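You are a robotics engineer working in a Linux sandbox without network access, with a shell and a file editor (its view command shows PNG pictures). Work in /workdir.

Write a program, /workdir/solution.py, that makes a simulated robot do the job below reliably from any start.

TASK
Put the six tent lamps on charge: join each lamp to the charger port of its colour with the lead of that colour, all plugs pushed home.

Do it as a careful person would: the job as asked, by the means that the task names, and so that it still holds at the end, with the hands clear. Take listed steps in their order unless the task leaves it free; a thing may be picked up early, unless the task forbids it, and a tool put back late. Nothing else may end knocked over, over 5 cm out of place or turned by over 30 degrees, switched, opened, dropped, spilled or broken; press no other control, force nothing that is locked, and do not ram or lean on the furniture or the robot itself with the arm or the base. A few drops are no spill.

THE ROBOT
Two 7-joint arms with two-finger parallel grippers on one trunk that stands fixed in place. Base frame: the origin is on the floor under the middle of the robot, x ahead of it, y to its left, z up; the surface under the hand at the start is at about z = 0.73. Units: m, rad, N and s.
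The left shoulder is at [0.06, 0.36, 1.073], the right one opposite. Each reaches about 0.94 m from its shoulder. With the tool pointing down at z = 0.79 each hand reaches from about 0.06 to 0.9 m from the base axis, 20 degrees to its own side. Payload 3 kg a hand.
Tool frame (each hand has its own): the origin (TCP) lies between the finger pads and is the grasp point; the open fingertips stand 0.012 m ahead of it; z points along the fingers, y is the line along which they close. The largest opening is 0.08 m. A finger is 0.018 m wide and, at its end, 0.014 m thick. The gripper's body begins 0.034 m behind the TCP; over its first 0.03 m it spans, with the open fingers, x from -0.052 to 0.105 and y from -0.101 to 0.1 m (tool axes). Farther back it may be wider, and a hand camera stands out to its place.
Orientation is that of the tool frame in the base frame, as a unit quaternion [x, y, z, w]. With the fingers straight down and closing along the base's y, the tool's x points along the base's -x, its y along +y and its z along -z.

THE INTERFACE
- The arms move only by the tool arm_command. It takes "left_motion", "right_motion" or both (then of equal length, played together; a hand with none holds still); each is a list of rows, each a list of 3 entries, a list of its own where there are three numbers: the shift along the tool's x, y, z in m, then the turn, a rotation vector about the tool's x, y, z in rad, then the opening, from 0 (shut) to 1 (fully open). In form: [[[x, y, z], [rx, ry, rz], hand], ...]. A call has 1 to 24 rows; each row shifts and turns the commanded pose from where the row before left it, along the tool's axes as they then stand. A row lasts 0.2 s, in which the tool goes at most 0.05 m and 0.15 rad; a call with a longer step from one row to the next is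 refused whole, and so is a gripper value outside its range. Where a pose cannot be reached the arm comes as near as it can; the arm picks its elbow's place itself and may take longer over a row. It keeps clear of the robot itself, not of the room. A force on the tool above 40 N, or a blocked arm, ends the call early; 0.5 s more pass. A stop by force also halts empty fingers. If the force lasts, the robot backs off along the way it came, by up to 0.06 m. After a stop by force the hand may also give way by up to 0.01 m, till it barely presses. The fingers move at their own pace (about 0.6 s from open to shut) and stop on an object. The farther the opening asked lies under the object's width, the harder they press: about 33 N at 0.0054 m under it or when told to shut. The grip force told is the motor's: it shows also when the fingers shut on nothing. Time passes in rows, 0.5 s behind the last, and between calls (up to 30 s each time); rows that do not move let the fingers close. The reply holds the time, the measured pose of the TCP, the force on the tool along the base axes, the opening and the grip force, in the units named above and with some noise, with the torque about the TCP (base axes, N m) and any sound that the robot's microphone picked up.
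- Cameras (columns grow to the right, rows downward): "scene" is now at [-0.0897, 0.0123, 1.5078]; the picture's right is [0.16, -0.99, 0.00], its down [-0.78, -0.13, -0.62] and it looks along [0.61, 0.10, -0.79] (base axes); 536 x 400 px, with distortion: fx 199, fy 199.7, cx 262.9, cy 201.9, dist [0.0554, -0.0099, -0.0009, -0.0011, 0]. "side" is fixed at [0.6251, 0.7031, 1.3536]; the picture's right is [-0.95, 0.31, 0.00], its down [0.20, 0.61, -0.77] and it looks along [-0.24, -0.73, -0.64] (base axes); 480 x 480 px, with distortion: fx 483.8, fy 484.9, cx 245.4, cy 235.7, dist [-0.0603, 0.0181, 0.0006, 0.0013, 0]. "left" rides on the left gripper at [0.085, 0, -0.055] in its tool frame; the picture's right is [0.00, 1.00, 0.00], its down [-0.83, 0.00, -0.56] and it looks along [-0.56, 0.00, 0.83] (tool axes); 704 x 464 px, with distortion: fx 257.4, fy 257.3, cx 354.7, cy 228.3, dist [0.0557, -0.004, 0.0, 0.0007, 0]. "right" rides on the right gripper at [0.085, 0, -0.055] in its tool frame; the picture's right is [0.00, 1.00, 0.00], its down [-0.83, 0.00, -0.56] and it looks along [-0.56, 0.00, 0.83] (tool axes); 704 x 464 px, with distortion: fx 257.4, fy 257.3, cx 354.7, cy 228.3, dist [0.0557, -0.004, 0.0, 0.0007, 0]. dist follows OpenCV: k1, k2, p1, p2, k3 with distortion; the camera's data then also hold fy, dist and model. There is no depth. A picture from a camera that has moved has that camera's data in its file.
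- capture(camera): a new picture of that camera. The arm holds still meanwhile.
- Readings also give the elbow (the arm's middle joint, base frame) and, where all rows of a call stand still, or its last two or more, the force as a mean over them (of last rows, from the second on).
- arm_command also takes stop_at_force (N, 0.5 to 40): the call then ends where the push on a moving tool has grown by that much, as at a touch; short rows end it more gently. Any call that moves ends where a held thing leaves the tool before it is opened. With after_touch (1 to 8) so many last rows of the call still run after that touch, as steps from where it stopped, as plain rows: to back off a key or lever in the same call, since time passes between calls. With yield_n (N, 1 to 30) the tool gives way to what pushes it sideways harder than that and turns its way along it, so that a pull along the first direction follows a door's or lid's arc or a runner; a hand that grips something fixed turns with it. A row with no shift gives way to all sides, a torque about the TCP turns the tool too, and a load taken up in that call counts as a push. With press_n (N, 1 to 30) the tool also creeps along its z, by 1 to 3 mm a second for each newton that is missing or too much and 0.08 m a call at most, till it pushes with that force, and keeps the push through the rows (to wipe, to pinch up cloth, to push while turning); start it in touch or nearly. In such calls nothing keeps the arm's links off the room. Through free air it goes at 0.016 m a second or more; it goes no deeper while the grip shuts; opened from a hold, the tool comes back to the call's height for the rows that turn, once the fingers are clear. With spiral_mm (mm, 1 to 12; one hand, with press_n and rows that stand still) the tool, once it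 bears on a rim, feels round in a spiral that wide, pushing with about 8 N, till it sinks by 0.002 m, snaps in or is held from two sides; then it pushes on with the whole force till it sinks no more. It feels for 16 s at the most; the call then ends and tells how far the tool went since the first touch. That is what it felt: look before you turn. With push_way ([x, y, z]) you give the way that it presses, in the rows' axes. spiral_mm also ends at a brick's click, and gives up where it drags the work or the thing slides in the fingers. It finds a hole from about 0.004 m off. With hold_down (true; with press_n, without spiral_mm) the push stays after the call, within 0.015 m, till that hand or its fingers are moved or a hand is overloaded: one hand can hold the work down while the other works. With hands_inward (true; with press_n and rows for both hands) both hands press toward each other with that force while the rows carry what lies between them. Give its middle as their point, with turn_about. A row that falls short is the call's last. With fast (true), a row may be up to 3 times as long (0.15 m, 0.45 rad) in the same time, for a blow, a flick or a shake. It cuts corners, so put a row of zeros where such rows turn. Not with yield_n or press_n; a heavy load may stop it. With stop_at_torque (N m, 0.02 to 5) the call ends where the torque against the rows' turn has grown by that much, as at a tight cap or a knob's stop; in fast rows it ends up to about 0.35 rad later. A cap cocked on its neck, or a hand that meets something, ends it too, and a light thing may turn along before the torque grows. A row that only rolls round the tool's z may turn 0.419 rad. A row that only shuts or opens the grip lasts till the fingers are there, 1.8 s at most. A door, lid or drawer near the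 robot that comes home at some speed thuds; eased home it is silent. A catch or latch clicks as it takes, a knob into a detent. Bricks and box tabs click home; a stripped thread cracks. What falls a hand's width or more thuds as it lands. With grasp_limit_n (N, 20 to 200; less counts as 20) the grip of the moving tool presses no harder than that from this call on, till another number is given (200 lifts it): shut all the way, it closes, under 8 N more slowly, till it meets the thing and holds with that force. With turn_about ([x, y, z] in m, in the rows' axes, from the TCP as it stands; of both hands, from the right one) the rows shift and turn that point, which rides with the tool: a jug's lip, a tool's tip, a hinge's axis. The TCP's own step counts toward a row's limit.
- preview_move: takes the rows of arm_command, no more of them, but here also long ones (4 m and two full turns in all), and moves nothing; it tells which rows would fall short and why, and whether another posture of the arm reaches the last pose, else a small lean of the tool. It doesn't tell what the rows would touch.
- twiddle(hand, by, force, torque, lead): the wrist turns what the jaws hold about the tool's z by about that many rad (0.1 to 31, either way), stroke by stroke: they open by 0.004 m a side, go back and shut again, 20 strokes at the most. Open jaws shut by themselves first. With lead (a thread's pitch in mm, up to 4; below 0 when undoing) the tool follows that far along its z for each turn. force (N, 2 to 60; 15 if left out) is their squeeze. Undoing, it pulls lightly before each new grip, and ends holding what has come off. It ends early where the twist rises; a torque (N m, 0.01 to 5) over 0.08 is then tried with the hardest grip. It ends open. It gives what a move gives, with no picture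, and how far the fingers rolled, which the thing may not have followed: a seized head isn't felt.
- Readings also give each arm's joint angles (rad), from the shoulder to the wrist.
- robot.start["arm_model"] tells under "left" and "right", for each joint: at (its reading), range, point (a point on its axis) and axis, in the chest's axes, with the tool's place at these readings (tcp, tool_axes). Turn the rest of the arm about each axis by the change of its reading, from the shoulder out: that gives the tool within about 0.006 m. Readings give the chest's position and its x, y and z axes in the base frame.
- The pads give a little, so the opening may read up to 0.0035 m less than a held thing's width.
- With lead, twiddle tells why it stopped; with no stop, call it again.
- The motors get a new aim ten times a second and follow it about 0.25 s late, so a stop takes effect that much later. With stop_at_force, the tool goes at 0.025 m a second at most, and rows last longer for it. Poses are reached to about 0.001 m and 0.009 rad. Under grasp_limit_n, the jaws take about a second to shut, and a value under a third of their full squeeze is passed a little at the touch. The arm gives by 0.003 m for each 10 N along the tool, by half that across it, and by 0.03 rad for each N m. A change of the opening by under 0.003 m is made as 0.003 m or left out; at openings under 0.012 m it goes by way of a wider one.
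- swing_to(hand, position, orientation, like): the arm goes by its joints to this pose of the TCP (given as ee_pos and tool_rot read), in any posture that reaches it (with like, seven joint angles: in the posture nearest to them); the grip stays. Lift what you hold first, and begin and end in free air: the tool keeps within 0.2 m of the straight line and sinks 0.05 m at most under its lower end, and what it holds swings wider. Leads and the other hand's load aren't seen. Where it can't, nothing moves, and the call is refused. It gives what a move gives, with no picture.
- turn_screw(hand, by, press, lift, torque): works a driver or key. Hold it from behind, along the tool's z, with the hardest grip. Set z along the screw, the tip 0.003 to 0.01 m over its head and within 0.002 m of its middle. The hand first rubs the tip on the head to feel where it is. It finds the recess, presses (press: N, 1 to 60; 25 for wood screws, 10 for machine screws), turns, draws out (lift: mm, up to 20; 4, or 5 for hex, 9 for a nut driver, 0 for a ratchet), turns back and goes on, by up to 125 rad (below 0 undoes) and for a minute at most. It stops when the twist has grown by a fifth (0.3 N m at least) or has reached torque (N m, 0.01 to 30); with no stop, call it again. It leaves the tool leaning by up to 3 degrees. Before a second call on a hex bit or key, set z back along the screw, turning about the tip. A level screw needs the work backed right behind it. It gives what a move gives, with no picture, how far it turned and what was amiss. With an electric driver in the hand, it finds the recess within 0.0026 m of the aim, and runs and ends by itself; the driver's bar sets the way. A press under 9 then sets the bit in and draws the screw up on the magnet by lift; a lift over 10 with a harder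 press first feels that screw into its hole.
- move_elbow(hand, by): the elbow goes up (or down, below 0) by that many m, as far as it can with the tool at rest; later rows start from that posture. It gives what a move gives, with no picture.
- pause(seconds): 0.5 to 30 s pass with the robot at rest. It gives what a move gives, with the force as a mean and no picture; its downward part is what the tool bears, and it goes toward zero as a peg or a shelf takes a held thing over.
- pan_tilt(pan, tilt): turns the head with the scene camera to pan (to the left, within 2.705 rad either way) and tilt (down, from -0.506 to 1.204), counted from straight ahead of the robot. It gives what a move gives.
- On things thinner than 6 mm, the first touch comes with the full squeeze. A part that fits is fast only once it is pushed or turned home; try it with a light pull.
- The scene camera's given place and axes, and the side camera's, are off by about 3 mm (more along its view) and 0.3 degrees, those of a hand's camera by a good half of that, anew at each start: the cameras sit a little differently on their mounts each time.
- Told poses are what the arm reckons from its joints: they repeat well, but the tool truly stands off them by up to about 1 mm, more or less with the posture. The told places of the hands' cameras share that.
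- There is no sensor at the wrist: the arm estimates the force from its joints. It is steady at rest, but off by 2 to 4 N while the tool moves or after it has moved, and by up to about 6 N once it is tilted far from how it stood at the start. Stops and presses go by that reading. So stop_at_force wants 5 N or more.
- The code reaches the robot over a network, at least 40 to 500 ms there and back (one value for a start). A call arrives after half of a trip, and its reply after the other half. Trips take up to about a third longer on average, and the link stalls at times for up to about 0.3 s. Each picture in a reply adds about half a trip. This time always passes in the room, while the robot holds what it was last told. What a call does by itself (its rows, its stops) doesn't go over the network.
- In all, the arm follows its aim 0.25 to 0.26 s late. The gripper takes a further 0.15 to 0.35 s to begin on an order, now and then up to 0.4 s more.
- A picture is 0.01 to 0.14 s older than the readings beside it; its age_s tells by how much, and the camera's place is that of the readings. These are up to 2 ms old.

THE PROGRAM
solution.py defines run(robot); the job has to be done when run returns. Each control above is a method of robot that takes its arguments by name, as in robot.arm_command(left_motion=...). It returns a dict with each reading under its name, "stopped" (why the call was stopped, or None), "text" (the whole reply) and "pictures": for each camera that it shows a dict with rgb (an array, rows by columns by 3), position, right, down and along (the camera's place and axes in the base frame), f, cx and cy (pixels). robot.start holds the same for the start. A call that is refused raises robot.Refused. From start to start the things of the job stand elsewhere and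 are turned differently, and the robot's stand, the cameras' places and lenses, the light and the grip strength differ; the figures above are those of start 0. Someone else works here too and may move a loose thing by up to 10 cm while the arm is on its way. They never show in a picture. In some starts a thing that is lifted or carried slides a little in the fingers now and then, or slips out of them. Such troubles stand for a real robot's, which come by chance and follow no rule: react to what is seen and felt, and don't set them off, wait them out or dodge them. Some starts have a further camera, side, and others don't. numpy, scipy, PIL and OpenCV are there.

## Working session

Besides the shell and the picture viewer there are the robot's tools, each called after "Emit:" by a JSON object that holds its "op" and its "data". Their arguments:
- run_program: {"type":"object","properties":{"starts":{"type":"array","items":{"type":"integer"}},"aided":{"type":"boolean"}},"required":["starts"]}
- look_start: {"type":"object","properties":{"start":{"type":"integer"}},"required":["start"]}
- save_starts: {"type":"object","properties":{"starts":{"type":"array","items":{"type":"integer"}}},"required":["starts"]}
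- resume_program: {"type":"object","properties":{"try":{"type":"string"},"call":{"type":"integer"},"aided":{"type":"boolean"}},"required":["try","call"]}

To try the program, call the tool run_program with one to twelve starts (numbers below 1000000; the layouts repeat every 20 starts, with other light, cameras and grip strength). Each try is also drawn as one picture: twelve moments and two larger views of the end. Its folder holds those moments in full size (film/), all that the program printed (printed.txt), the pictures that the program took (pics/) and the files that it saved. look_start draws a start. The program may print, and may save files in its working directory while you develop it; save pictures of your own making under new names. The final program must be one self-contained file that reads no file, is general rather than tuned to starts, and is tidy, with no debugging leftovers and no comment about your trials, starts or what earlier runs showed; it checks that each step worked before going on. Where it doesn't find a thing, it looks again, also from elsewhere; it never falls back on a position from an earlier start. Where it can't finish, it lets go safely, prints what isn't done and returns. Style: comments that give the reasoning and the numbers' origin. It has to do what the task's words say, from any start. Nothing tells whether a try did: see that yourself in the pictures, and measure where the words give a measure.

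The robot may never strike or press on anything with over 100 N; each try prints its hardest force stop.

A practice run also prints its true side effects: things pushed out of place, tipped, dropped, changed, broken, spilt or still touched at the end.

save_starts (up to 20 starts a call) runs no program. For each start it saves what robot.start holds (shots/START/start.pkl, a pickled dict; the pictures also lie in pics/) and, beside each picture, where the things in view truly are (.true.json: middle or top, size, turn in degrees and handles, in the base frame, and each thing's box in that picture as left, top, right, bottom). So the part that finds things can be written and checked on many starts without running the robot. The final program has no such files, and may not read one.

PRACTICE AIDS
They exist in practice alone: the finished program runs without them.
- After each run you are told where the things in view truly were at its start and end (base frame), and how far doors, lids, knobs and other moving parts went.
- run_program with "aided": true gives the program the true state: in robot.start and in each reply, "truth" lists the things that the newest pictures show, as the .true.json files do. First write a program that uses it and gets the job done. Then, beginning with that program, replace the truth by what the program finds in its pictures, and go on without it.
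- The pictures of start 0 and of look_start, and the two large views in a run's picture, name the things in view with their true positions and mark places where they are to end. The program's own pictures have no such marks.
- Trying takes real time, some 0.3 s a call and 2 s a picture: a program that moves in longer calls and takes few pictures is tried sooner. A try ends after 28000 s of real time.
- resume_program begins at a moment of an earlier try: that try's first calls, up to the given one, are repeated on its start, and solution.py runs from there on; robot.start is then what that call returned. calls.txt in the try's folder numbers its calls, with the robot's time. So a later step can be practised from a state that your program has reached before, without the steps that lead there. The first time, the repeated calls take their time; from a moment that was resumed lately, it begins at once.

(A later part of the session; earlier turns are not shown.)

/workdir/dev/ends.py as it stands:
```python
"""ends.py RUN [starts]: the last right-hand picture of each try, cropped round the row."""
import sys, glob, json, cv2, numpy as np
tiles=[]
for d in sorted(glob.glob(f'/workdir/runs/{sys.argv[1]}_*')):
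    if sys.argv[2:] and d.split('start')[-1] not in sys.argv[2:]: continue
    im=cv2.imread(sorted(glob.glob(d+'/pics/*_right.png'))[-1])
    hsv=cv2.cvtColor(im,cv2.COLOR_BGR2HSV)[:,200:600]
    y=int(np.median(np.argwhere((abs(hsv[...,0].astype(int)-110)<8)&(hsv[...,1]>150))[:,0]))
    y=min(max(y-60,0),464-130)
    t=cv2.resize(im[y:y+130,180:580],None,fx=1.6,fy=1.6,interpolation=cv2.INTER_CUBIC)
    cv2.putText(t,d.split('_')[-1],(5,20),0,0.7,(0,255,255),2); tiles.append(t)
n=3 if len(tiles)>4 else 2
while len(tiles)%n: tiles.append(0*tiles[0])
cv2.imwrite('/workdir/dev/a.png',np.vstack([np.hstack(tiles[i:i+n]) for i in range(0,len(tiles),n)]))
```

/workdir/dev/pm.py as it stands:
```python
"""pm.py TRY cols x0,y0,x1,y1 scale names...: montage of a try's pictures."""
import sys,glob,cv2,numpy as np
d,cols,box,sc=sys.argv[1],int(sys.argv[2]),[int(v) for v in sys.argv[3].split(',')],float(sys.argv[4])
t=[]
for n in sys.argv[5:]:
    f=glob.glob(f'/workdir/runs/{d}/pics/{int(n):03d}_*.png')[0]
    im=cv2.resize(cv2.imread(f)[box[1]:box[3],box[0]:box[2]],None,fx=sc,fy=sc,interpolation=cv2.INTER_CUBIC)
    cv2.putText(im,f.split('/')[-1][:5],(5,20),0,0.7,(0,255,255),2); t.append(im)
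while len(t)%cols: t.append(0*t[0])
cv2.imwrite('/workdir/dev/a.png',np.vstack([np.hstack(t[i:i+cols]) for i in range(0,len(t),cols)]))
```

View /workdir/dev/a.png

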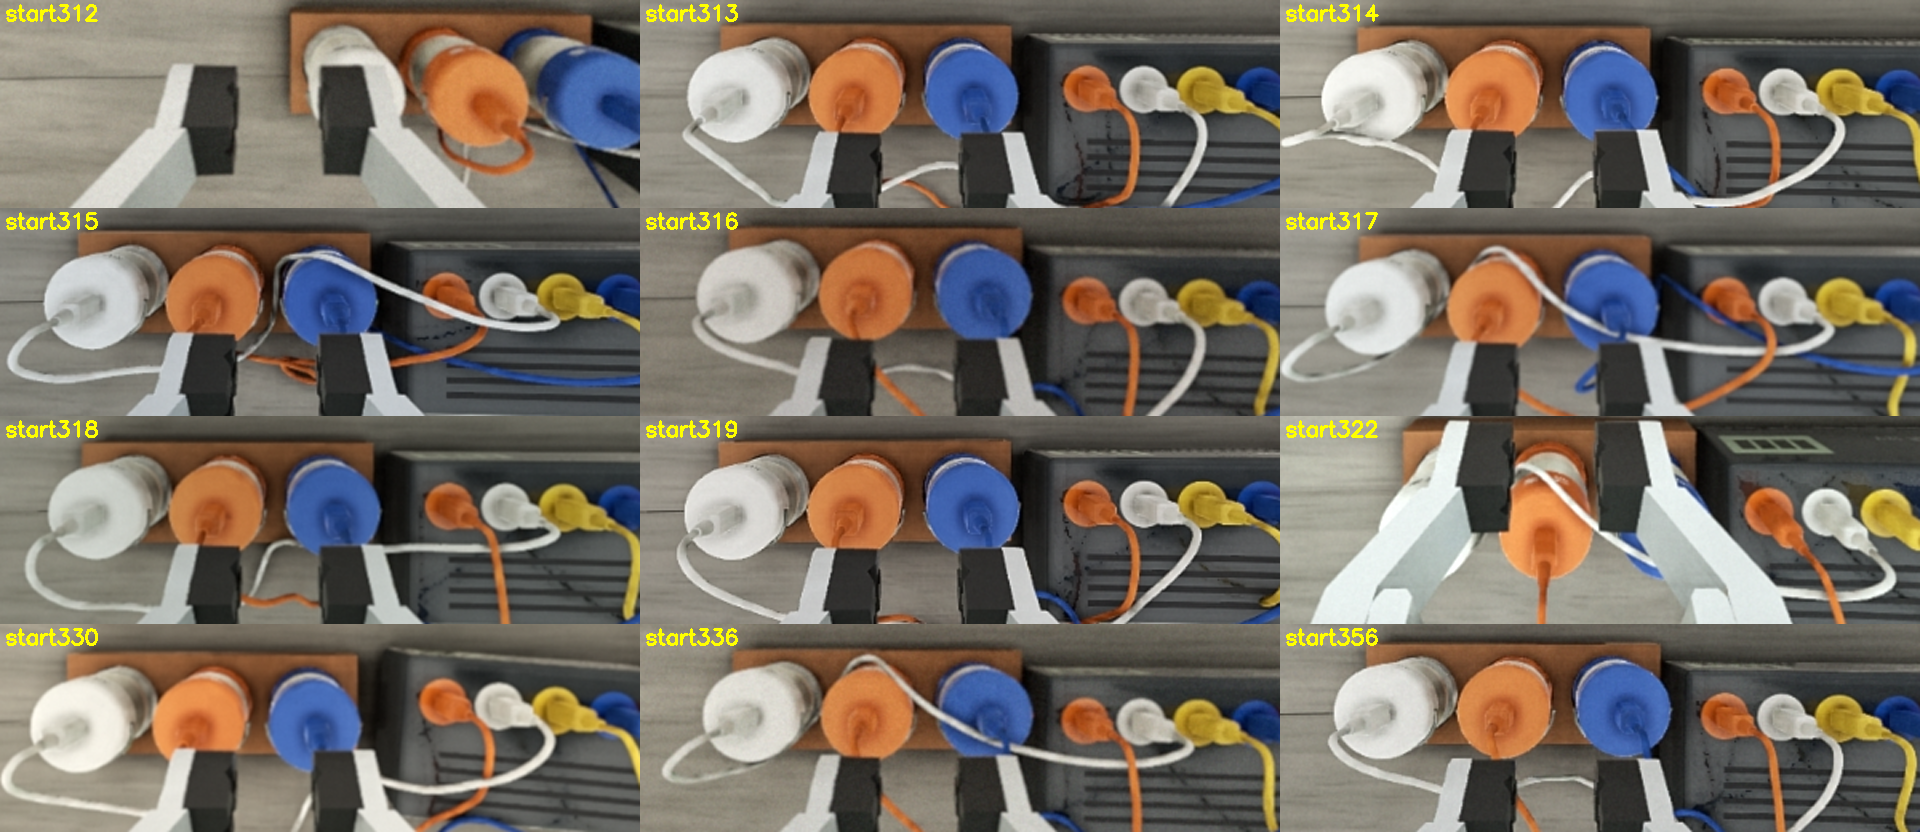

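Emit:
{"op": "run_program", "data": {"starts": [300,301,302,303,304,305,306,307,308,309,311,332]}}

```text
start 300: the program ran to its end; ended at 766 s after 408 calls; force stops 0; side effects: none; picture: runs/043_start300/film.png
truly, at the start (base frame, m): red lead middle [0.539, -0.05, 0.733]; red plug middle [0.534, 0.084, 0.736], turned 53.0 degrees; red plug middle [0.568, 0.082, 0.736], turned 122.0 degrees; yellow lead middle [0.377, 0.317, 0.733]; yellow plug middle [0.39, 0.183, 0.736], turned 154.0 degrees; yellow plug middle [0.423, 0.191, 0.736], turned 155.0 degrees; green lead middle [0.388, -0.038, 0.733]; green plug middle [0.385, 0.096, 0.736], turned 76.0 degrees; green plug middle [0.418, 0.093, 0.736], turned 104.0 degrees; blue lead middle [0.56, 0.311, 0.733]; blue plug middle [0.544, 0.179, 0.736], turned 22.0 degrees; blue plug middle [0.572, 0.177, 0.736], turned 9.0 degrees; orange lead middle [0.501, -0.172, 0.733]; orange plug middle [0.474, -0.04, 0.736], turned 105.0 degrees; orange plug middle [0.508, -0.038, 0.737], turned -84.0 degrees; white lead middle [0.508, 0.312, 0.733]
truly, at the end (base frame, m): red lead middle [0.661, 0.297, 0.848]; red plug middle [0.634, 0.148, 0.814], turned 0.0 degrees; red plug middle [0.629, 0.413, 0.838], turned -180.0 degrees; yellow lead middle [0.679, 0.201, 0.85]; yellow plug middle [0.63, 0.34, 0.838], turned 0.0 degrees; yellow plug middle [0.632, 0.076, 0.814], turned -179.0 degrees; green lead middle [0.69, 0.233, 0.815]; green plug middle [0.635, 0.184, 0.814], turned 1.0 degrees; green plug middle [0.63, 0.268, 0.838], turned -180.0 degrees; blue lead middle [0.688, 0.009, 0.826]; blue plug middle [0.633, 0.112, 0.814], turned -180.0 degrees; blue plug middle [0.63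, -0.068, 0.838], turned -90.0 degrees; orange lead middle [0.7, -0.058, 0.819]; orange plug middle [0.629, 0.004, 0.814], turned 0.0 degrees; orange plug middle [0.63, -0.14, 0.838], turned 180.0 degrees; white lead middle [0.636, -0.124, 0.828]
All six lamps are on charge.

start 301: the program ran to its end; ended at 807 s after 412 calls; force stops 0; side effects: none; picture: runs/043_start301/film.png
truly, at the start (base frame, m): red lead middle [0.466, -0.209, 0.733]; red plug middle [0.482, -0.076, 0.736], turned 81.0 degrees; red plug middle [0.515, -0.084, 0.736], turned 45.0 degrees; yellow lead middle [0.298, 0.302, 0.728]; yellow plug middle [0.336, 0.173, 0.736], turned -124.0 degrees; yellow plug middle [0.367, 0.187, 0.736], turned -160.0 degrees; green lead middle [0.412, -0.082, 0.737]; green plug middle [0.343, 0.031, 0.736], turned 93.0 degrees; green plug middle [0.375, 0.043, 0.736], turned -70.0 degrees; blue lead middle [0.482, 0.282, 0.733]; blue plug middle [0.483, 0.148, 0.736], turned 112.0 degrees; blue plug middle [0.516, 0.153, 0.736], turned 78.0 degrees; orange lead middle [0.411, -0.159, 0.733]; orange plug middle [0.402, -0.025, 0.736], turned -70.0 degrees; orange plug middle [0.436, -0.027, 0.736], turned 86.0 degrees; white lead middle [0.429, 0.175, 0.733]
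truly, at the end (base frame, m): red lead middle [0.624, 0.258, 0.843]; red plug middle [0.583, 0.106, 0.814], turned -1.0 degrees; red plug middle [0.58, 0.362, 0.838], turned 90.0 degrees; yellow lead middle [0.643, 0.154, 0.826]; yellow plug middle [0.579, 0.034, 0.814], turned -180.0 degrees; yellow plug middle [0.581, 0.29, 0.838], turned 0.0 degrees; green lead middle [0.641, 0.175, 0.815]; green plug middle [0.585, 0.142, 0.814], turned 1.0 degrees; green plug middle [0.58, 0.218, 0.838], turned 179.0 degrees; blue lead middle [0.633, -0.038, 0.827]; blue plug middle [0.581, 0.07, 0.814], turned 180.0 degrees; blue plug middle [0.58, -0.118, 0.838], turned 0.0 degrees; orange lead middle [0.64, -0.099, 0.822]; orange plug middle [0.575, -0.038, 0.814], turned 1.0 degrees; orange plug middle [0.58, -0.19, 0.838], turned -180.0 degrees; white lead middle [0.616, -0.15, 0.817]
All six lamps are on charge.

start 302: the program ran to its end; ended at 740 s after 420 calls; force stops 0; side effects: none; picture: runs/043_start302/film.png
truly, at the start (base frame, m): red lead middle [0.708, -0.139, 0.733]; red plug middle [0.681, -0.008, 0.736], turned 123.0 degrees; red plug middle [0.715, -0.005, 0.736], turned 60.0 degrees; yellow lead middle [0.57, 0.23, 0.733]; yellow plug middle [0.55, 0.098, 0.736], turned -124.0 degrees; yellow plug middle [0.584, 0.097, 0.736], turned 91.0 degrees; green lead middle [0.578, -0.18, 0.734]; green plug middle [0.532, -0.053, 0.736], turned 101.0 degrees; green plug middle [0.564, -0.048, 0.736], turned 76.0 degrees; blue lead middle [0.696, 0.242, 0.733]; blue plug middle [0.679, 0.109, 0.736], turned -93.0 degrees; blue plug middle [0.713, 0.109, 0.736], turned -80.0 degrees; orange lead middle [0.558, -0.198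, 0.733]; orange plug middle [0.622, -0.081, 0.737], turned -119.0 degrees; orange plug middle [0.65, -0.1, 0.736], turned 27.0 degrees; white lead middle [0.586, 0.292, 0.734]
truly, at the end (base frame, m): red lead middle [0.812, 0.247, 0.854]; red plug middle [0.775, 0.097, 0.814], turned 0.0 degrees; red plug middle [0.78, 0.362, 0.838], turned -180.0 degrees; yellow lead middle [0.817, 0.15, 0.849]; yellow plug middle [0.779, 0.289, 0.838], turned -1.0 degrees; yellow plug middle [0.776, 0.024, 0.814], turned -179.0 degrees; green lead middle [0.854, 0.181, 0.828]; green plug middle [0.779, 0.218, 0.838], turned -90.0 degrees; green plug middle [0.775, 0.132, 0.814], turned 0.0 degrees; blue lead middle [0.833, -0.048, 0.852]; blue plug middle [0.776, 0.06, 0.814], turned -180.0 degrees; blue plug middle [0.779, -0.118, 0.838], turned 0.0 degrees; orange lead middle [0.841, -0.105, 0.824]; orange plug middle [0.778, -0.048, 0.814], turned 0.0 degrees; orange plug middle [0.779, -0.19, 0.838], turned -179.0 degrees; white lead middle [0.814, -0.161, 0.822]
All six lamps are on charge.

start 303: the program ran to its end; ended at 839 s after 403 calls; force stops 0; side effects: none; picture: runs/043_start303/film.png
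truly, at the start (base frame, m): red lead middle [0.554, -0.158, 0.733]; red plug middle [0.539, -0.028, 0.736], turned 124.0 degrees; red plug middle [0.572, -0.023, 0.736], turned 76.0 degrees; yellow lead middle [0.381, 0.208, 0.733]; yellow plug middle [0.38, 0.074, 0.736], turned 98.0 degrees; yellow plug middle [0.414, 0.078, 0.736], turned 144.0 degrees; green lead middle [0.388, -0.146, 0.733]; green plug middle [0.385, -0.012, 0.736], turned 75.0 degrees; green plug middle [0.419, -0.015, 0.736], turned 103.0 degrees; blue lead middle [0.518, 0.263, 0.733]; blue plug middle [0.531, 0.13, 0.736], turned -177.0 degrees; blue plug middle [0.564, 0.137, 0.736], turned 80.0 degrees; orange lead middle [0.455, -0.199, 0.733]; orange plug middle [0.458, -0.065, 0.736], turned 89.0 degrees; orange plug middle [0.492, -0.07, 0.736], turned 127.0 degrees; white lead middle [0.518, 0.186, 0.736]
truly, at the end (base frame, m): red lead middle [0.599, 0.268, 0.834]; red plug middle [0.628, 0.104, 0.814], turned 0.0 degrees; red plug middle [0.63, 0.362, 0.838], turned -179.0 degrees; yellow lead middle [0.701, 0.156, 0.844]; yellow plug middle [0.629, 0.032, 0.814], turned -180.0 degrees; yellow plug middle [0.63, 0.29, 0.838], turned 1.0 degrees; green lead middle [0.69, 0.19, 0.815]; green plug middle [0.627, 0.14, 0.814], turned 1.0 degrees; green plug middle [0.63, 0.218, 0.838], turned -180.0 degrees; blue lead middle [0.691, -0.015, 0.851]; blue plug middle [0.628, 0.068, 0.814], turned -180.0 degrees; blue plug middle [0.63, -0.118, 0.838], turned 0.0 degrees; orange lead middle [0.693, -0.111, 0.81]; orange plug middle [0.63, -0.19, 0.838], turned 90.0 degrees; orange plug middle [0.63, -0.04, 0.814], turned 0.0 degrees; white lead middle [0.673, -0.142, 0.843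]
All six lamps are on charge.

start 304: the program ran to its end; ended at 965 s after 455 calls; force stops 0; side effects: none; picture: runs/043_start304/film.png
truly, at the start (base frame, m): red lead middle [0.56, -0.073, 0.733]; red plug middle [0.539, 0.059, 0.736], turned 121.0 degrees; red plug middle [0.573, 0.06, 0.736], turned 58.0 degrees; yellow lead middle [0.423, 0.387, 0.735]; yellow plug middle [0.389, 0.263, 0.736], turned -15.0 degrees; yellow plug middle [0.423, 0.249, 0.736], turned -72.0 degrees; green lead middle [0.389, -0.057, 0.733]; green plug middle [0.384, 0.077, 0.736], turned 76.0 degrees; green plug middle [0.418, 0.074, 0.736], turned 104.0 degrees; blue lead middle [0.526, 0.288, 0.733]; blue plug middle [0.54, 0.155, 0.736], turned 105.0 degrees; blue plug middle [0.573, 0.163, 0.736], turned 96.0 degrees; orange lead middle [0.485, -0.093, 0.733]; orange plug middle [0.462, 0.039, 0.736], turned 100.0 degrees; orange plug middle [0.496, 0.041, 0.736], turned 138.0 degrees; white lead middle [0.45, 0.353, 0.733]
truly, at the end (base frame, m): red lead middle [0.674, 0.293, 0.843]; red plug middle [0.63, 0.154, 0.814], turned 1.0 degrees; red plug middle [0.63, 0.412, 0.838], turned 180.0 degrees; yellow lead middle [0.679, 0.222, 0.833]; yellow plug middle [0.63, 0.34, 0.838], turned 89.0 degrees; yellow plug middle [0.63, 0.082, 0.814], turned -179.0 degrees; green lead middle [0.691, 0.233, 0.814]; green plug middle [0.63, 0.19, 0.814], turned 1.0 degrees; green plug middle [0.631, 0.268, 0.838], turned -180.0 degrees; blue lead middle [0.681, 0.009, 0.857]; blue plug middle [0.63, 0.118, 0.814], turned 180.0 degrees; blue plug middle [0.63, -0.068, 0.838], turned 90.0 degrees; orange lead middle [0.687, -0.058, 0.805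]; orange plug middle [0.63, 0.01, 0.814], turned 1.0 degrees; orange plug middle [0.63, -0.14, 0.838], turned -180.0 degrees; white lead middle [0.673, -0.108, 0.839]
All six lamps are on charge.

start 305: the program ran to its end; ended at 1322 s after 611 calls; force stops 0; side effects: none; picture: runs/043_start305/film.png
truly, at the start (base frame, m): red lead middle [0.543, -0.24, 0.733]; red plug middle [0.528, -0.107, 0.736], turned 118.0 degrees; red plug middle [0.562, -0.107, 0.736], turned 55.0 degrees; yellow lead middle [0.45, 0.16, 0.735]; yellow plug middle [0.394, 0.066, 0.736], turned -167.0 degrees; yellow plug middle [0.415, 0.015, 0.736], turned -48.0 degrees; green lead middle [0.367, -0.269, 0.732]; green plug middle [0.38, -0.135, 0.736], turned 4.0 degrees; green plug middle [0.413, -0.142, 0.736], turned -13.0 degrees; blue lead middle [0.536, 0.147, 0.733]; blue plug middle [0.528, 0.014, 0.736], turned -69.0 degrees; blue plug middle [0.562, 0.014, 0.736], turned 92.0 degrees; orange lead middle [0.467, -0.204, 0.733]; orange plug middle [0.433, -0.074, 0.736], turned 104.0 degrees; orange plug middle [0.467, -0.07, 0.736], turned 142.0 degrees; white lead middle [0.474, 0.143, 0.734]
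truly, at the end (base frame, m): red lead middle [0.671, 0.144, 0.839]; red plug middle [0.628, 0.009, 0.814], turned 1.0 degrees; red plug middle [0.629, 0.261, 0.838], turned -180.0 degrees; yellow lead middle [0.679, 0.055, 0.828]; yellow plug middle [0.626, -0.064, 0.814], turned -178.0 degrees; yellow plug middle [0.63, 0.19, 0.838], turned 90.0 degrees; green lead middle [0.676, 0.098, 0.803]; green plug middle [0.629, 0.045, 0.814], turned 1.0 degrees; green plug middle [0.629, 0.118, 0.838], turned 90.0 degrees; blue lead middle [0.679, -0.145, 0.85]; blue plug middle [0.627, -0.028, 0.814], turned -180.0 degrees; blue plug middle [0.63, -0.218, 0.838], turned 1.0 degrees; orange lead middle [0.689, -0.207, 0.81]; orange plug middle [0.63, -0.29, 0.838], turned 90.0 degrees; orange plug middle [0.624, -0.136, 0.814], turned 1.0 degrees; white lead middle [0.66, -0.261, 0.847]
green lead: the pin did not find the hole
green lead: something is under the fingers
yellow lead: something is under the fingers
yellow lead: the lamp was not felt
yellow lead: the jaws closed on the wrong width
yellow lead: the jaws closed on the wrong width
All six lamps are on charge.

start 306: the program ran to its end; ended at 738 s after 409 calls; force stops 0; side effects: none; picture: runs/043_start306/film.png
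truly, at the start (base frame, m): red lead middle [0.641, -0.142, 0.733]; red plug middle [0.64, -0.009, 0.736], turned 115.0 degrees; red plug middle [0.672, -0.012, 0.736], turned 156.0 degrees; yellow lead middle [0.507, 0.137, 0.733]; yellow plug middle [0.486, 0.004, 0.736], turned 78.0 degrees; yellow plug middle [0.52, 0.003, 0.736], turned 119.0 degrees; green lead middle [0.565, -0.276, 0.733]; green plug middle [0.503, -0.155, 0.736], turned 111.0 degrees; green plug middle [0.536, -0.147, 0.736], turned -50.0 degrees; blue lead middle [0.62, 0.221, 0.733]; blue plug middle [0.636, 0.088, 0.736], turned -96.0 degrees; blue plug middle [0.669, 0.095, 0.736], turned 102.0 degrees; orange lead middle [0.598, -0.209, 0.734]; orange plug middle [0.565, -0.081, 0.736], turned -16.0 degrees; orange plug middle [0.598, -0.074, 0.736], turned -42.0 degrees; white lead middle [0.538, 0.145, 0.743]
truly, at the end (base frame, m): red lead middle [0.758, 0.214, 0.856]; red plug middle [0.731, 0.054, 0.814], turned 0.0 degrees; red plug middle [0.729, 0.311, 0.838], turned 179.0 degrees; yellow lead middle [0.743, 0.117, 0.829]; yellow plug middle [0.73, 0.24, 0.838], turned 0.0 degrees; yellow plug middle [0.73, -0.018, 0.814], turned -179.0 degrees; green lead middle [0.785, 0.136, 0.816]; green plug middle [0.73, 0.09, 0.814], turned 0.0 degrees; green plug middle [0.73, 0.168, 0.838], turned 90.0 degrees; blue lead middle [0.732, -0.042, 0.829]; blue plug middle [0.73, 0.018, 0.814], turned 180.0 degrees; blue plug middle [0.73, -0.168, 0.838], turned 0.0 degrees; orange lead middle [0.797, -0.141, 0.822]; orange plug middle [0.73, -0.09, 0.814], turned 0.0 degrees; orange plug middle [0.73, -0.24, 0.838], turned 180.0 degrees; white lead middle [0.781, -0.18, 0.821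]
All six lamps are on charge.

start 307: the program ran to its end; ended at 718 s after 411 calls; force stops 0; side effects: none; picture: runs/043_start307/film.png
truly, at the start (base frame, m): red lead middle [0.665, -0.146, 0.733]; red plug middle [0.636, -0.019, 0.736], turned 140.0 degrees; red plug middle [0.669, -0.01, 0.736], turned 82.0 degrees; yellow lead middle [0.501, 0.197, 0.733]; yellow plug middle [0.476, 0.065, 0.736], turned 87.0 degrees; yellow plug middle [0.51, 0.063, 0.736], turned 134.0 degrees; green lead middle [0.505, -0.215, 0.733]; green plug middle [0.483, -0.083, 0.736], turned 84.0 degrees; green plug middle [0.517, -0.082, 0.736], turned 111.0 degrees; blue lead middle [0.651, 0.262, 0.733]; blue plug middle [0.631, 0.134, 0.736], turned -92.0 degrees; blue plug middle [0.661, 0.126, 0.736], turned 77.0 degrees; orange lead middle [0.558, -0.141, 0.733]; orange plug middle [0.539, -0.006, 0.736], turned 101.0 degrees; orange plug middle [0.572, -0.012, 0.736], turned 83.0 degrees; white lead middle [0.578, 0.192, 0.733]
truly, at the end (base frame, m): red lead middle [0.7, 0.218, 0.832]; red plug middle [0.73, 0.054, 0.814], turned 0.0 degrees; red plug middle [0.73, 0.312, 0.838], turned 179.0 degrees; yellow lead middle [0.791, 0.107, 0.827]; yellow plug middle [0.73, -0.018, 0.814], turned -179.0 degrees; yellow plug middle [0.73, 0.241, 0.838], turned 0.0 degrees; green lead middle [0.797, 0.151, 0.823]; green plug middle [0.73, 0.09, 0.814], turned 0.0 degrees; green plug middle [0.73, 0.168, 0.838], turned 180.0 degrees; blue lead middle [0.782, -0.096, 0.852]; blue plug middle [0.73, 0.018, 0.814], turned -180.0 degrees; blue plug middle [0.73, -0.168, 0.838], turned 0.0 degrees; orange lead middle [0.718, -0.221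, 0.823]; orange plug middle [0.73, -0.24, 0.838], turned -180.0 degrees; orange plug middle [0.73, -0.09, 0.814], turned -1.0 degrees; white lead middle [0.763, -0.215, 0.851]
All six lamps are on charge.

start 308: the program ran to its end; ended at 939 s after 538 calls; force stops 0; side effects: none; picture: runs/043_start308/film.png
truly, at the start (base frame, m): red lead middle [0.703, -0.188, 0.733]; red plug middle [0.686, -0.058, 0.736], turned 122.0 degrees; red plug middle [0.72, -0.053, 0.736], turned 76.0 degrees; yellow lead middle [0.529, 0.186, 0.733]; yellow plug middle [0.529, 0.052, 0.736], turned 98.0 degrees; yellow plug middle [0.563, 0.056, 0.736], turned 145.0 degrees; green lead middle [0.595, -0.26, 0.733]; green plug middle [0.558, -0.131, 0.736], turned 91.0 degrees; green plug middle [0.592, -0.126, 0.736], turned 113.0 degrees; blue lead middle [0.678, 0.18, 0.733]; blue plug middle [0.686, 0.046, 0.736], turned 115.0 degrees; blue plug middle [0.719, 0.052, 0.736], turned 81.0 degrees; orange lead middle [0.612, -0.177, 0.733]; orange plug middle [0.593, -0.048, 0.736], turned 30.0 degrees; orange plug middle [0.627, -0.046, 0.736], turned 86.0 degrees; white lead middle [0.581, 0.239, 0.733]
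truly, at the end (base frame, m): red lead middle [0.813, 0.207, 0.838]; red plug middle [0.78, 0.054, 0.814], turned -1.0 degrees; red plug middle [0.781, 0.312, 0.838], turned -180.0 degrees; yellow lead middle [0.843, 0.101, 0.832]; yellow plug middle [0.78, -0.018, 0.814], turned -179.0 degrees; yellow plug middle [0.779, 0.239, 0.838], turned 0.0 degrees; green lead middle [0.84, 0.147, 0.815]; green plug middle [0.78, 0.09, 0.814], turned 0.0 degrees; green plug middle [0.78, 0.168, 0.838], turned 180.0 degrees; blue lead middle [0.783, -0.036, 0.838]; blue plug middle [0.78, 0.018, 0.814], turned -180.0 degrees; blue plug middle [0.781, -0.168, 0.838], turned 0.0 degrees; orange lead middle [0.842, -0.158, 0.807]; orange plug middle [0.779, -0.24, 0.838], turned 90.0 degrees; orange plug middle [0.78, -0.09, 0.814], turned 0.0 degrees; white lead middle [0.845, -0.174, 0.826]
All six lamps are on charge.

start 309: the program ran to its end; ended at 871 s after 413 calls; force stops 0; side effects: none; picture: runs/043_start309/film.png
truly, at the start (base frame, m): red lead middle [0.582, -0.136, 0.733]; red plug middle [0.597, -0.006, 0.736], turned -108.0 degrees; red plug middle [0.623, -0.007, 0.736], turned 81.0 degrees; yellow lead middle [0.477, 0.259, 0.733]; yellow plug middle [0.449, 0.128, 0.736], turned 134.0 degrees; yellow plug middle [0.483, 0.126, 0.736], turned -178.0 degrees; green lead middle [0.415, -0.231, 0.732]; green plug middle [0.439, -0.098, 0.736], turned -22.0 degrees; green plug middle [0.471, -0.109, 0.736], turned -21.0 degrees; blue lead middle [0.599, 0.22, 0.733]; blue plug middle [0.59, 0.086, 0.736], turned 108.0 degrees; blue plug middle [0.624, 0.088, 0.736], turned 74.0 degrees; orange lead middle [0.552, -0.176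, 0.733]; orange plug middle [0.518, -0.039, 0.736], turned 74.0 degrees; orange plug middle [0.547, -0.052, 0.736], turned 18.0 degrees; white lead middle [0.488, 0.183, 0.733]
truly, at the end (base frame, m): red lead middle [0.732, 0.247, 0.842]; red plug middle [0.685, 0.113, 0.814], turned 1.0 degrees; red plug middle [0.68, 0.362, 0.838], turned 179.0 degrees; yellow lead middle [0.745, 0.157, 0.829]; yellow plug middle [0.683, 0.041, 0.814], turned 180.0 degrees; yellow plug middle [0.681, 0.29, 0.838], turned 0.0 degrees; green lead middle [0.74, 0.203, 0.815]; green plug middle [0.686, 0.149, 0.814], turned 1.0 degrees; green plug middle [0.68, 0.218, 0.838], turned -180.0 degrees; blue lead middle [0.73, -0.042, 0.851]; blue plug middle [0.684, 0.077, 0.814], turned 180.0 degrees; blue plug middle [0.679, -0.117, 0.838], turned 1.0 degrees; orange lead middle [0.744, -0.113, 0.809]; orange plug middle [0.681, -0.031, 0.814], turned 0.0 degrees; orange plug middle [0.68, -0.189, 0.838], turned -180.0 degrees; white lead middle [0.714, -0.15, 0.832]
All six lamps are on charge.

start 311: the program ran to its end; ended at 769 s after 417 calls; force stops 0; side effects: none; picture: runs/043_start311/film.png
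truly, at the start (base frame, m): red lead middle [0.6, -0.286, 0.733]; red plug middle [0.58, -0.155, 0.736], turned 119.0 degrees; red plug middle [0.614, -0.151, 0.736], turned 77.0 degrees; yellow lead middle [0.508, 0.245, 0.733]; yellow plug middle [0.461, 0.119, 0.736], turned 78.0 degrees; yellow plug middle [0.494, 0.111, 0.736], turned 124.0 degrees; green lead middle [0.465, -0.305, 0.733]; green plug middle [0.447, -0.172, 0.736], turned 82.0 degrees; green plug middle [0.481, -0.172, 0.736], turned 14.0 degrees; blue lead middle [0.6, 0.108, 0.733]; blue plug middle [0.582, -0.025, 0.736], turned 104.0 degrees; blue plug middle [0.616, -0.026, 0.736], turned 70.0 degrees; orange lead middle [0.516, -0.223, 0.733]; orange plug middle [0.509, -0.089, 0.736], turned 77.0 degrees; orange plug middle [0.543, -0.092, 0.736], turned 171.0 degrees; white lead middle [0.511, 0.118, 0.733]
truly, at the end (base frame, m): red lead middle [0.705, 0.163, 0.854]; red plug middle [0.681, 0.004, 0.814], turned 0.0 degrees; red plug middle [0.68, 0.262, 0.838], turned -180.0 degrees; yellow lead middle [0.748, 0.053, 0.838]; yellow plug middle [0.681, -0.068, 0.814], turned -180.0 degrees; yellow plug middle [0.68, 0.19, 0.838], turned 0.0 degrees; green lead middle [0.741, 0.087, 0.815]; green plug middle [0.68, 0.04, 0.814], turned 0.0 degrees; green plug middle [0.68, 0.118, 0.838], turned 180.0 degrees; blue lead middle [0.734, -0.146, 0.853]; blue plug middle [0.681, -0.032, 0.814], turned 180.0 degrees; blue plug middle [0.68, -0.218, 0.838], turned 0.0 degrees; orange lead middle [0.74, -0.228, 0.822]; orange plug middle [0.68, -0.14, 0.814], turned 0.0 degrees; orange plug middle [0.68, -0.29, 0.838], turned -180.0 degrees; white lead middle [0.717, -0.246, 0.826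]
All six lamps are on charge.

start 332: the program ran to its end; ended at 942 s after 466 calls; force stops 0; side effects: none; picture: runs/043_start332/film.png
truly, at the start (base frame, m): red lead middle [0.497, -0.262, 0.733]; red plug middle [0.473, -0.13, 0.736], turned 122.0 degrees; red plug middle [0.507, -0.128, 0.736], turned 59.0 degrees; yellow lead middle [0.32, 0.203, 0.732]; yellow plug middle [0.341, 0.071, 0.736], turned 174.0 degrees; yellow plug middle [0.373, 0.08, 0.736], turned -176.0 degrees; green lead middle [0.353, -0.258, 0.733]; green plug middle [0.353, -0.123, 0.736], turned 74.0 degrees; green plug middle [0.387, -0.128, 0.736], turned 22.0 degrees; blue lead middle [0.509, 0.195, 0.733]; blue plug middle [0.487, 0.063, 0.736], turned 102.0 degrees; blue plug middle [0.521, 0.062, 0.736], turned 68.0 degrees; orange lead middle [0.416, -0.178, 0.733]; orange plug middle [0.384, -0.048, 0.736], turned -172.0 degrees; orange plug middle [0.417, -0.058, 0.736], turned -7.0 degrees; white lead middle [0.433, 0.17, 0.733]
truly, at the end (base frame, m): red lead middle [0.621, 0.202, 0.836]; red plug middle [0.58, 0.054, 0.814], turned 0.0 degrees; red plug middle [0.58, 0.312, 0.838], turned 180.0 degrees; yellow lead middle [0.619, 0.126, 0.835]; yellow plug middle [0.58, -0.018, 0.814], turned -179.0 degrees; yellow plug middle [0.581, 0.241, 0.838], turned 0.0 degrees; green lead middle [0.638, 0.14, 0.809]; green plug middle [0.58, 0.168, 0.838], turned -180.0 degrees; green plug middle [0.58, 0.09, 0.814], turned 0.0 degrees; blue lead middle [0.614, -0.106, 0.839]; blue plug middle [0.58, 0.018, 0.814], turned -180.0 degrees; blue plug middle [0.58, -0.168, 0.838], turned 0.0 degrees; orange lead middle [0.638, -0.165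, 0.816]; orange plug middle [0.58, -0.09, 0.814], turned -1.0 degrees; orange plug middle [0.58, -0.239, 0.838], turned 180.0 degrees; white lead middle [0.627, -0.171, 0.834]
orange lead: something is under the fingers
orange lead: something is under the fingers
All six lamps are on charge.
```

```bash
cd /workdir; cp solution.py dev/solution_043.py; python3 dev/ends.py 043; cp dev/a.png dev/a1.png; ls runs/043_start305/pics/*.png | sed 's/.*\///; s/.png//' | tr '\n' ' '
```

```text
000_left 000_right 000_scene 000_side 002_left 003_right 006_left 007_right 009_left 010_right 013_left 014_right 017_right 021_right 036_right 055_left 056_right 059_right 063_right 071_right 089_left 090_right 093_right 096_right 110_right 138_left 139_right 141_left 142_right 145_right 148_right 160_right 176_left 177_right 198_left 214_left 215_right 217_left 225_left 226_right 228_left 229_right 231_left 235_left 241_left 260_left 261_right 263_right 276_left 277_right 279_right 283_right 295_right 310_left 311_right 314_left 317_left 323_left 340_left 341_right 343_left 347_left 358_left 388_left 389_right 391_left 398_left 399_right 401_left 402_right 404_left 409_left 411_left 418_left 431_left 432_right 434_left 435_right 437_left 440_left 446_left 475_left 476_right 478_left 479_right 482_left 486_left 493_left 494_right 496_left 497_right 499_left 502_left 509_left 525_left 526_right 528_left 532_left 543_left 559_left 560_right 562_right 565_right 571_right 586_left 587_right 590_right 602_left 603_right 605_left 608_left 620_left 635_left 636_right 638_right 641_right 648_right 664_left 665_right 667_left 668_right 
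```

View /workdir/dev/a1.png

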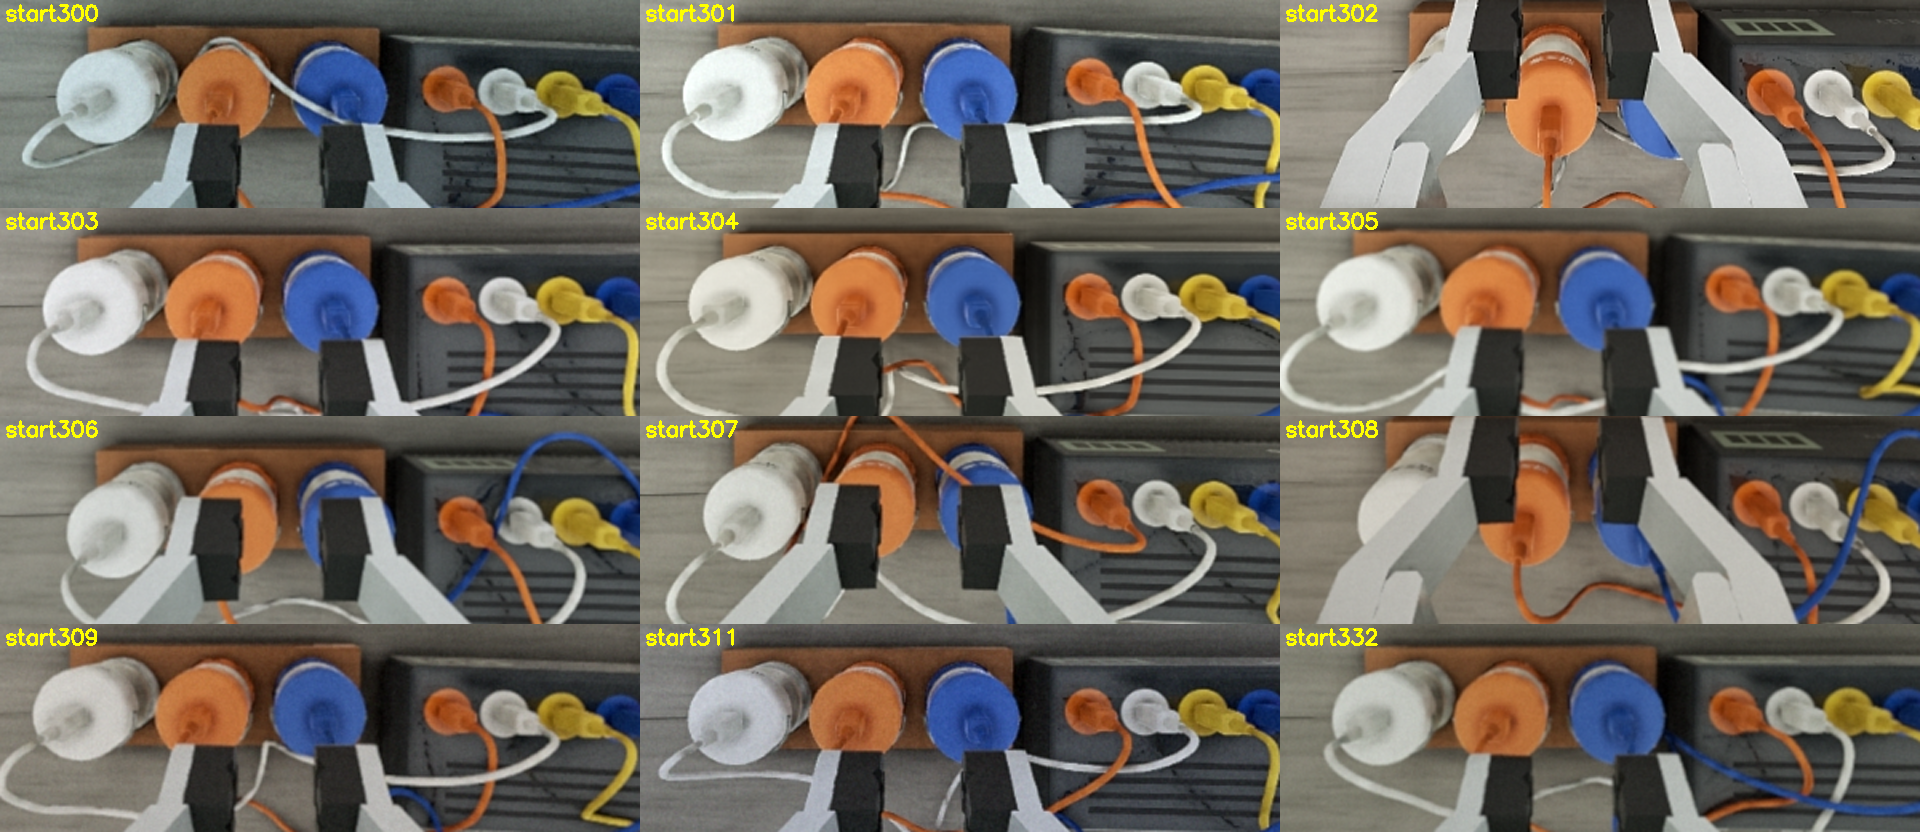

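```bash
cd /workdir; python3 - <<'E'
import cv2,glob,numpy as np
t=[]
for r in ('043_start302','043_start308','042_start322'):
    f=sorted(glob.glob(f'runs/{r}/pics/*_left.png'))[-1]; g=sorted(glob.glob(f'runs/{r}/film/*.png'))[-1]
    film=cv2.imread(f'runs/{r}/film.png')
    t.append(np.hstack([film[600:1000,640:1280], cv2.resize(cv2.imread(g)[70:190,170:360],(640,400),interpolation=cv2.INTER_CUBIC)]))
cv2.imwrite('dev/a1.png',np.vstack(t))
E
python3 dev/pm.py 043_start305 3 0,0,704,464 0.8 90 93 96 110 139 142 388 391 398 404 409 411 434 437 440 478 482 486
```

```text
(no output)
```

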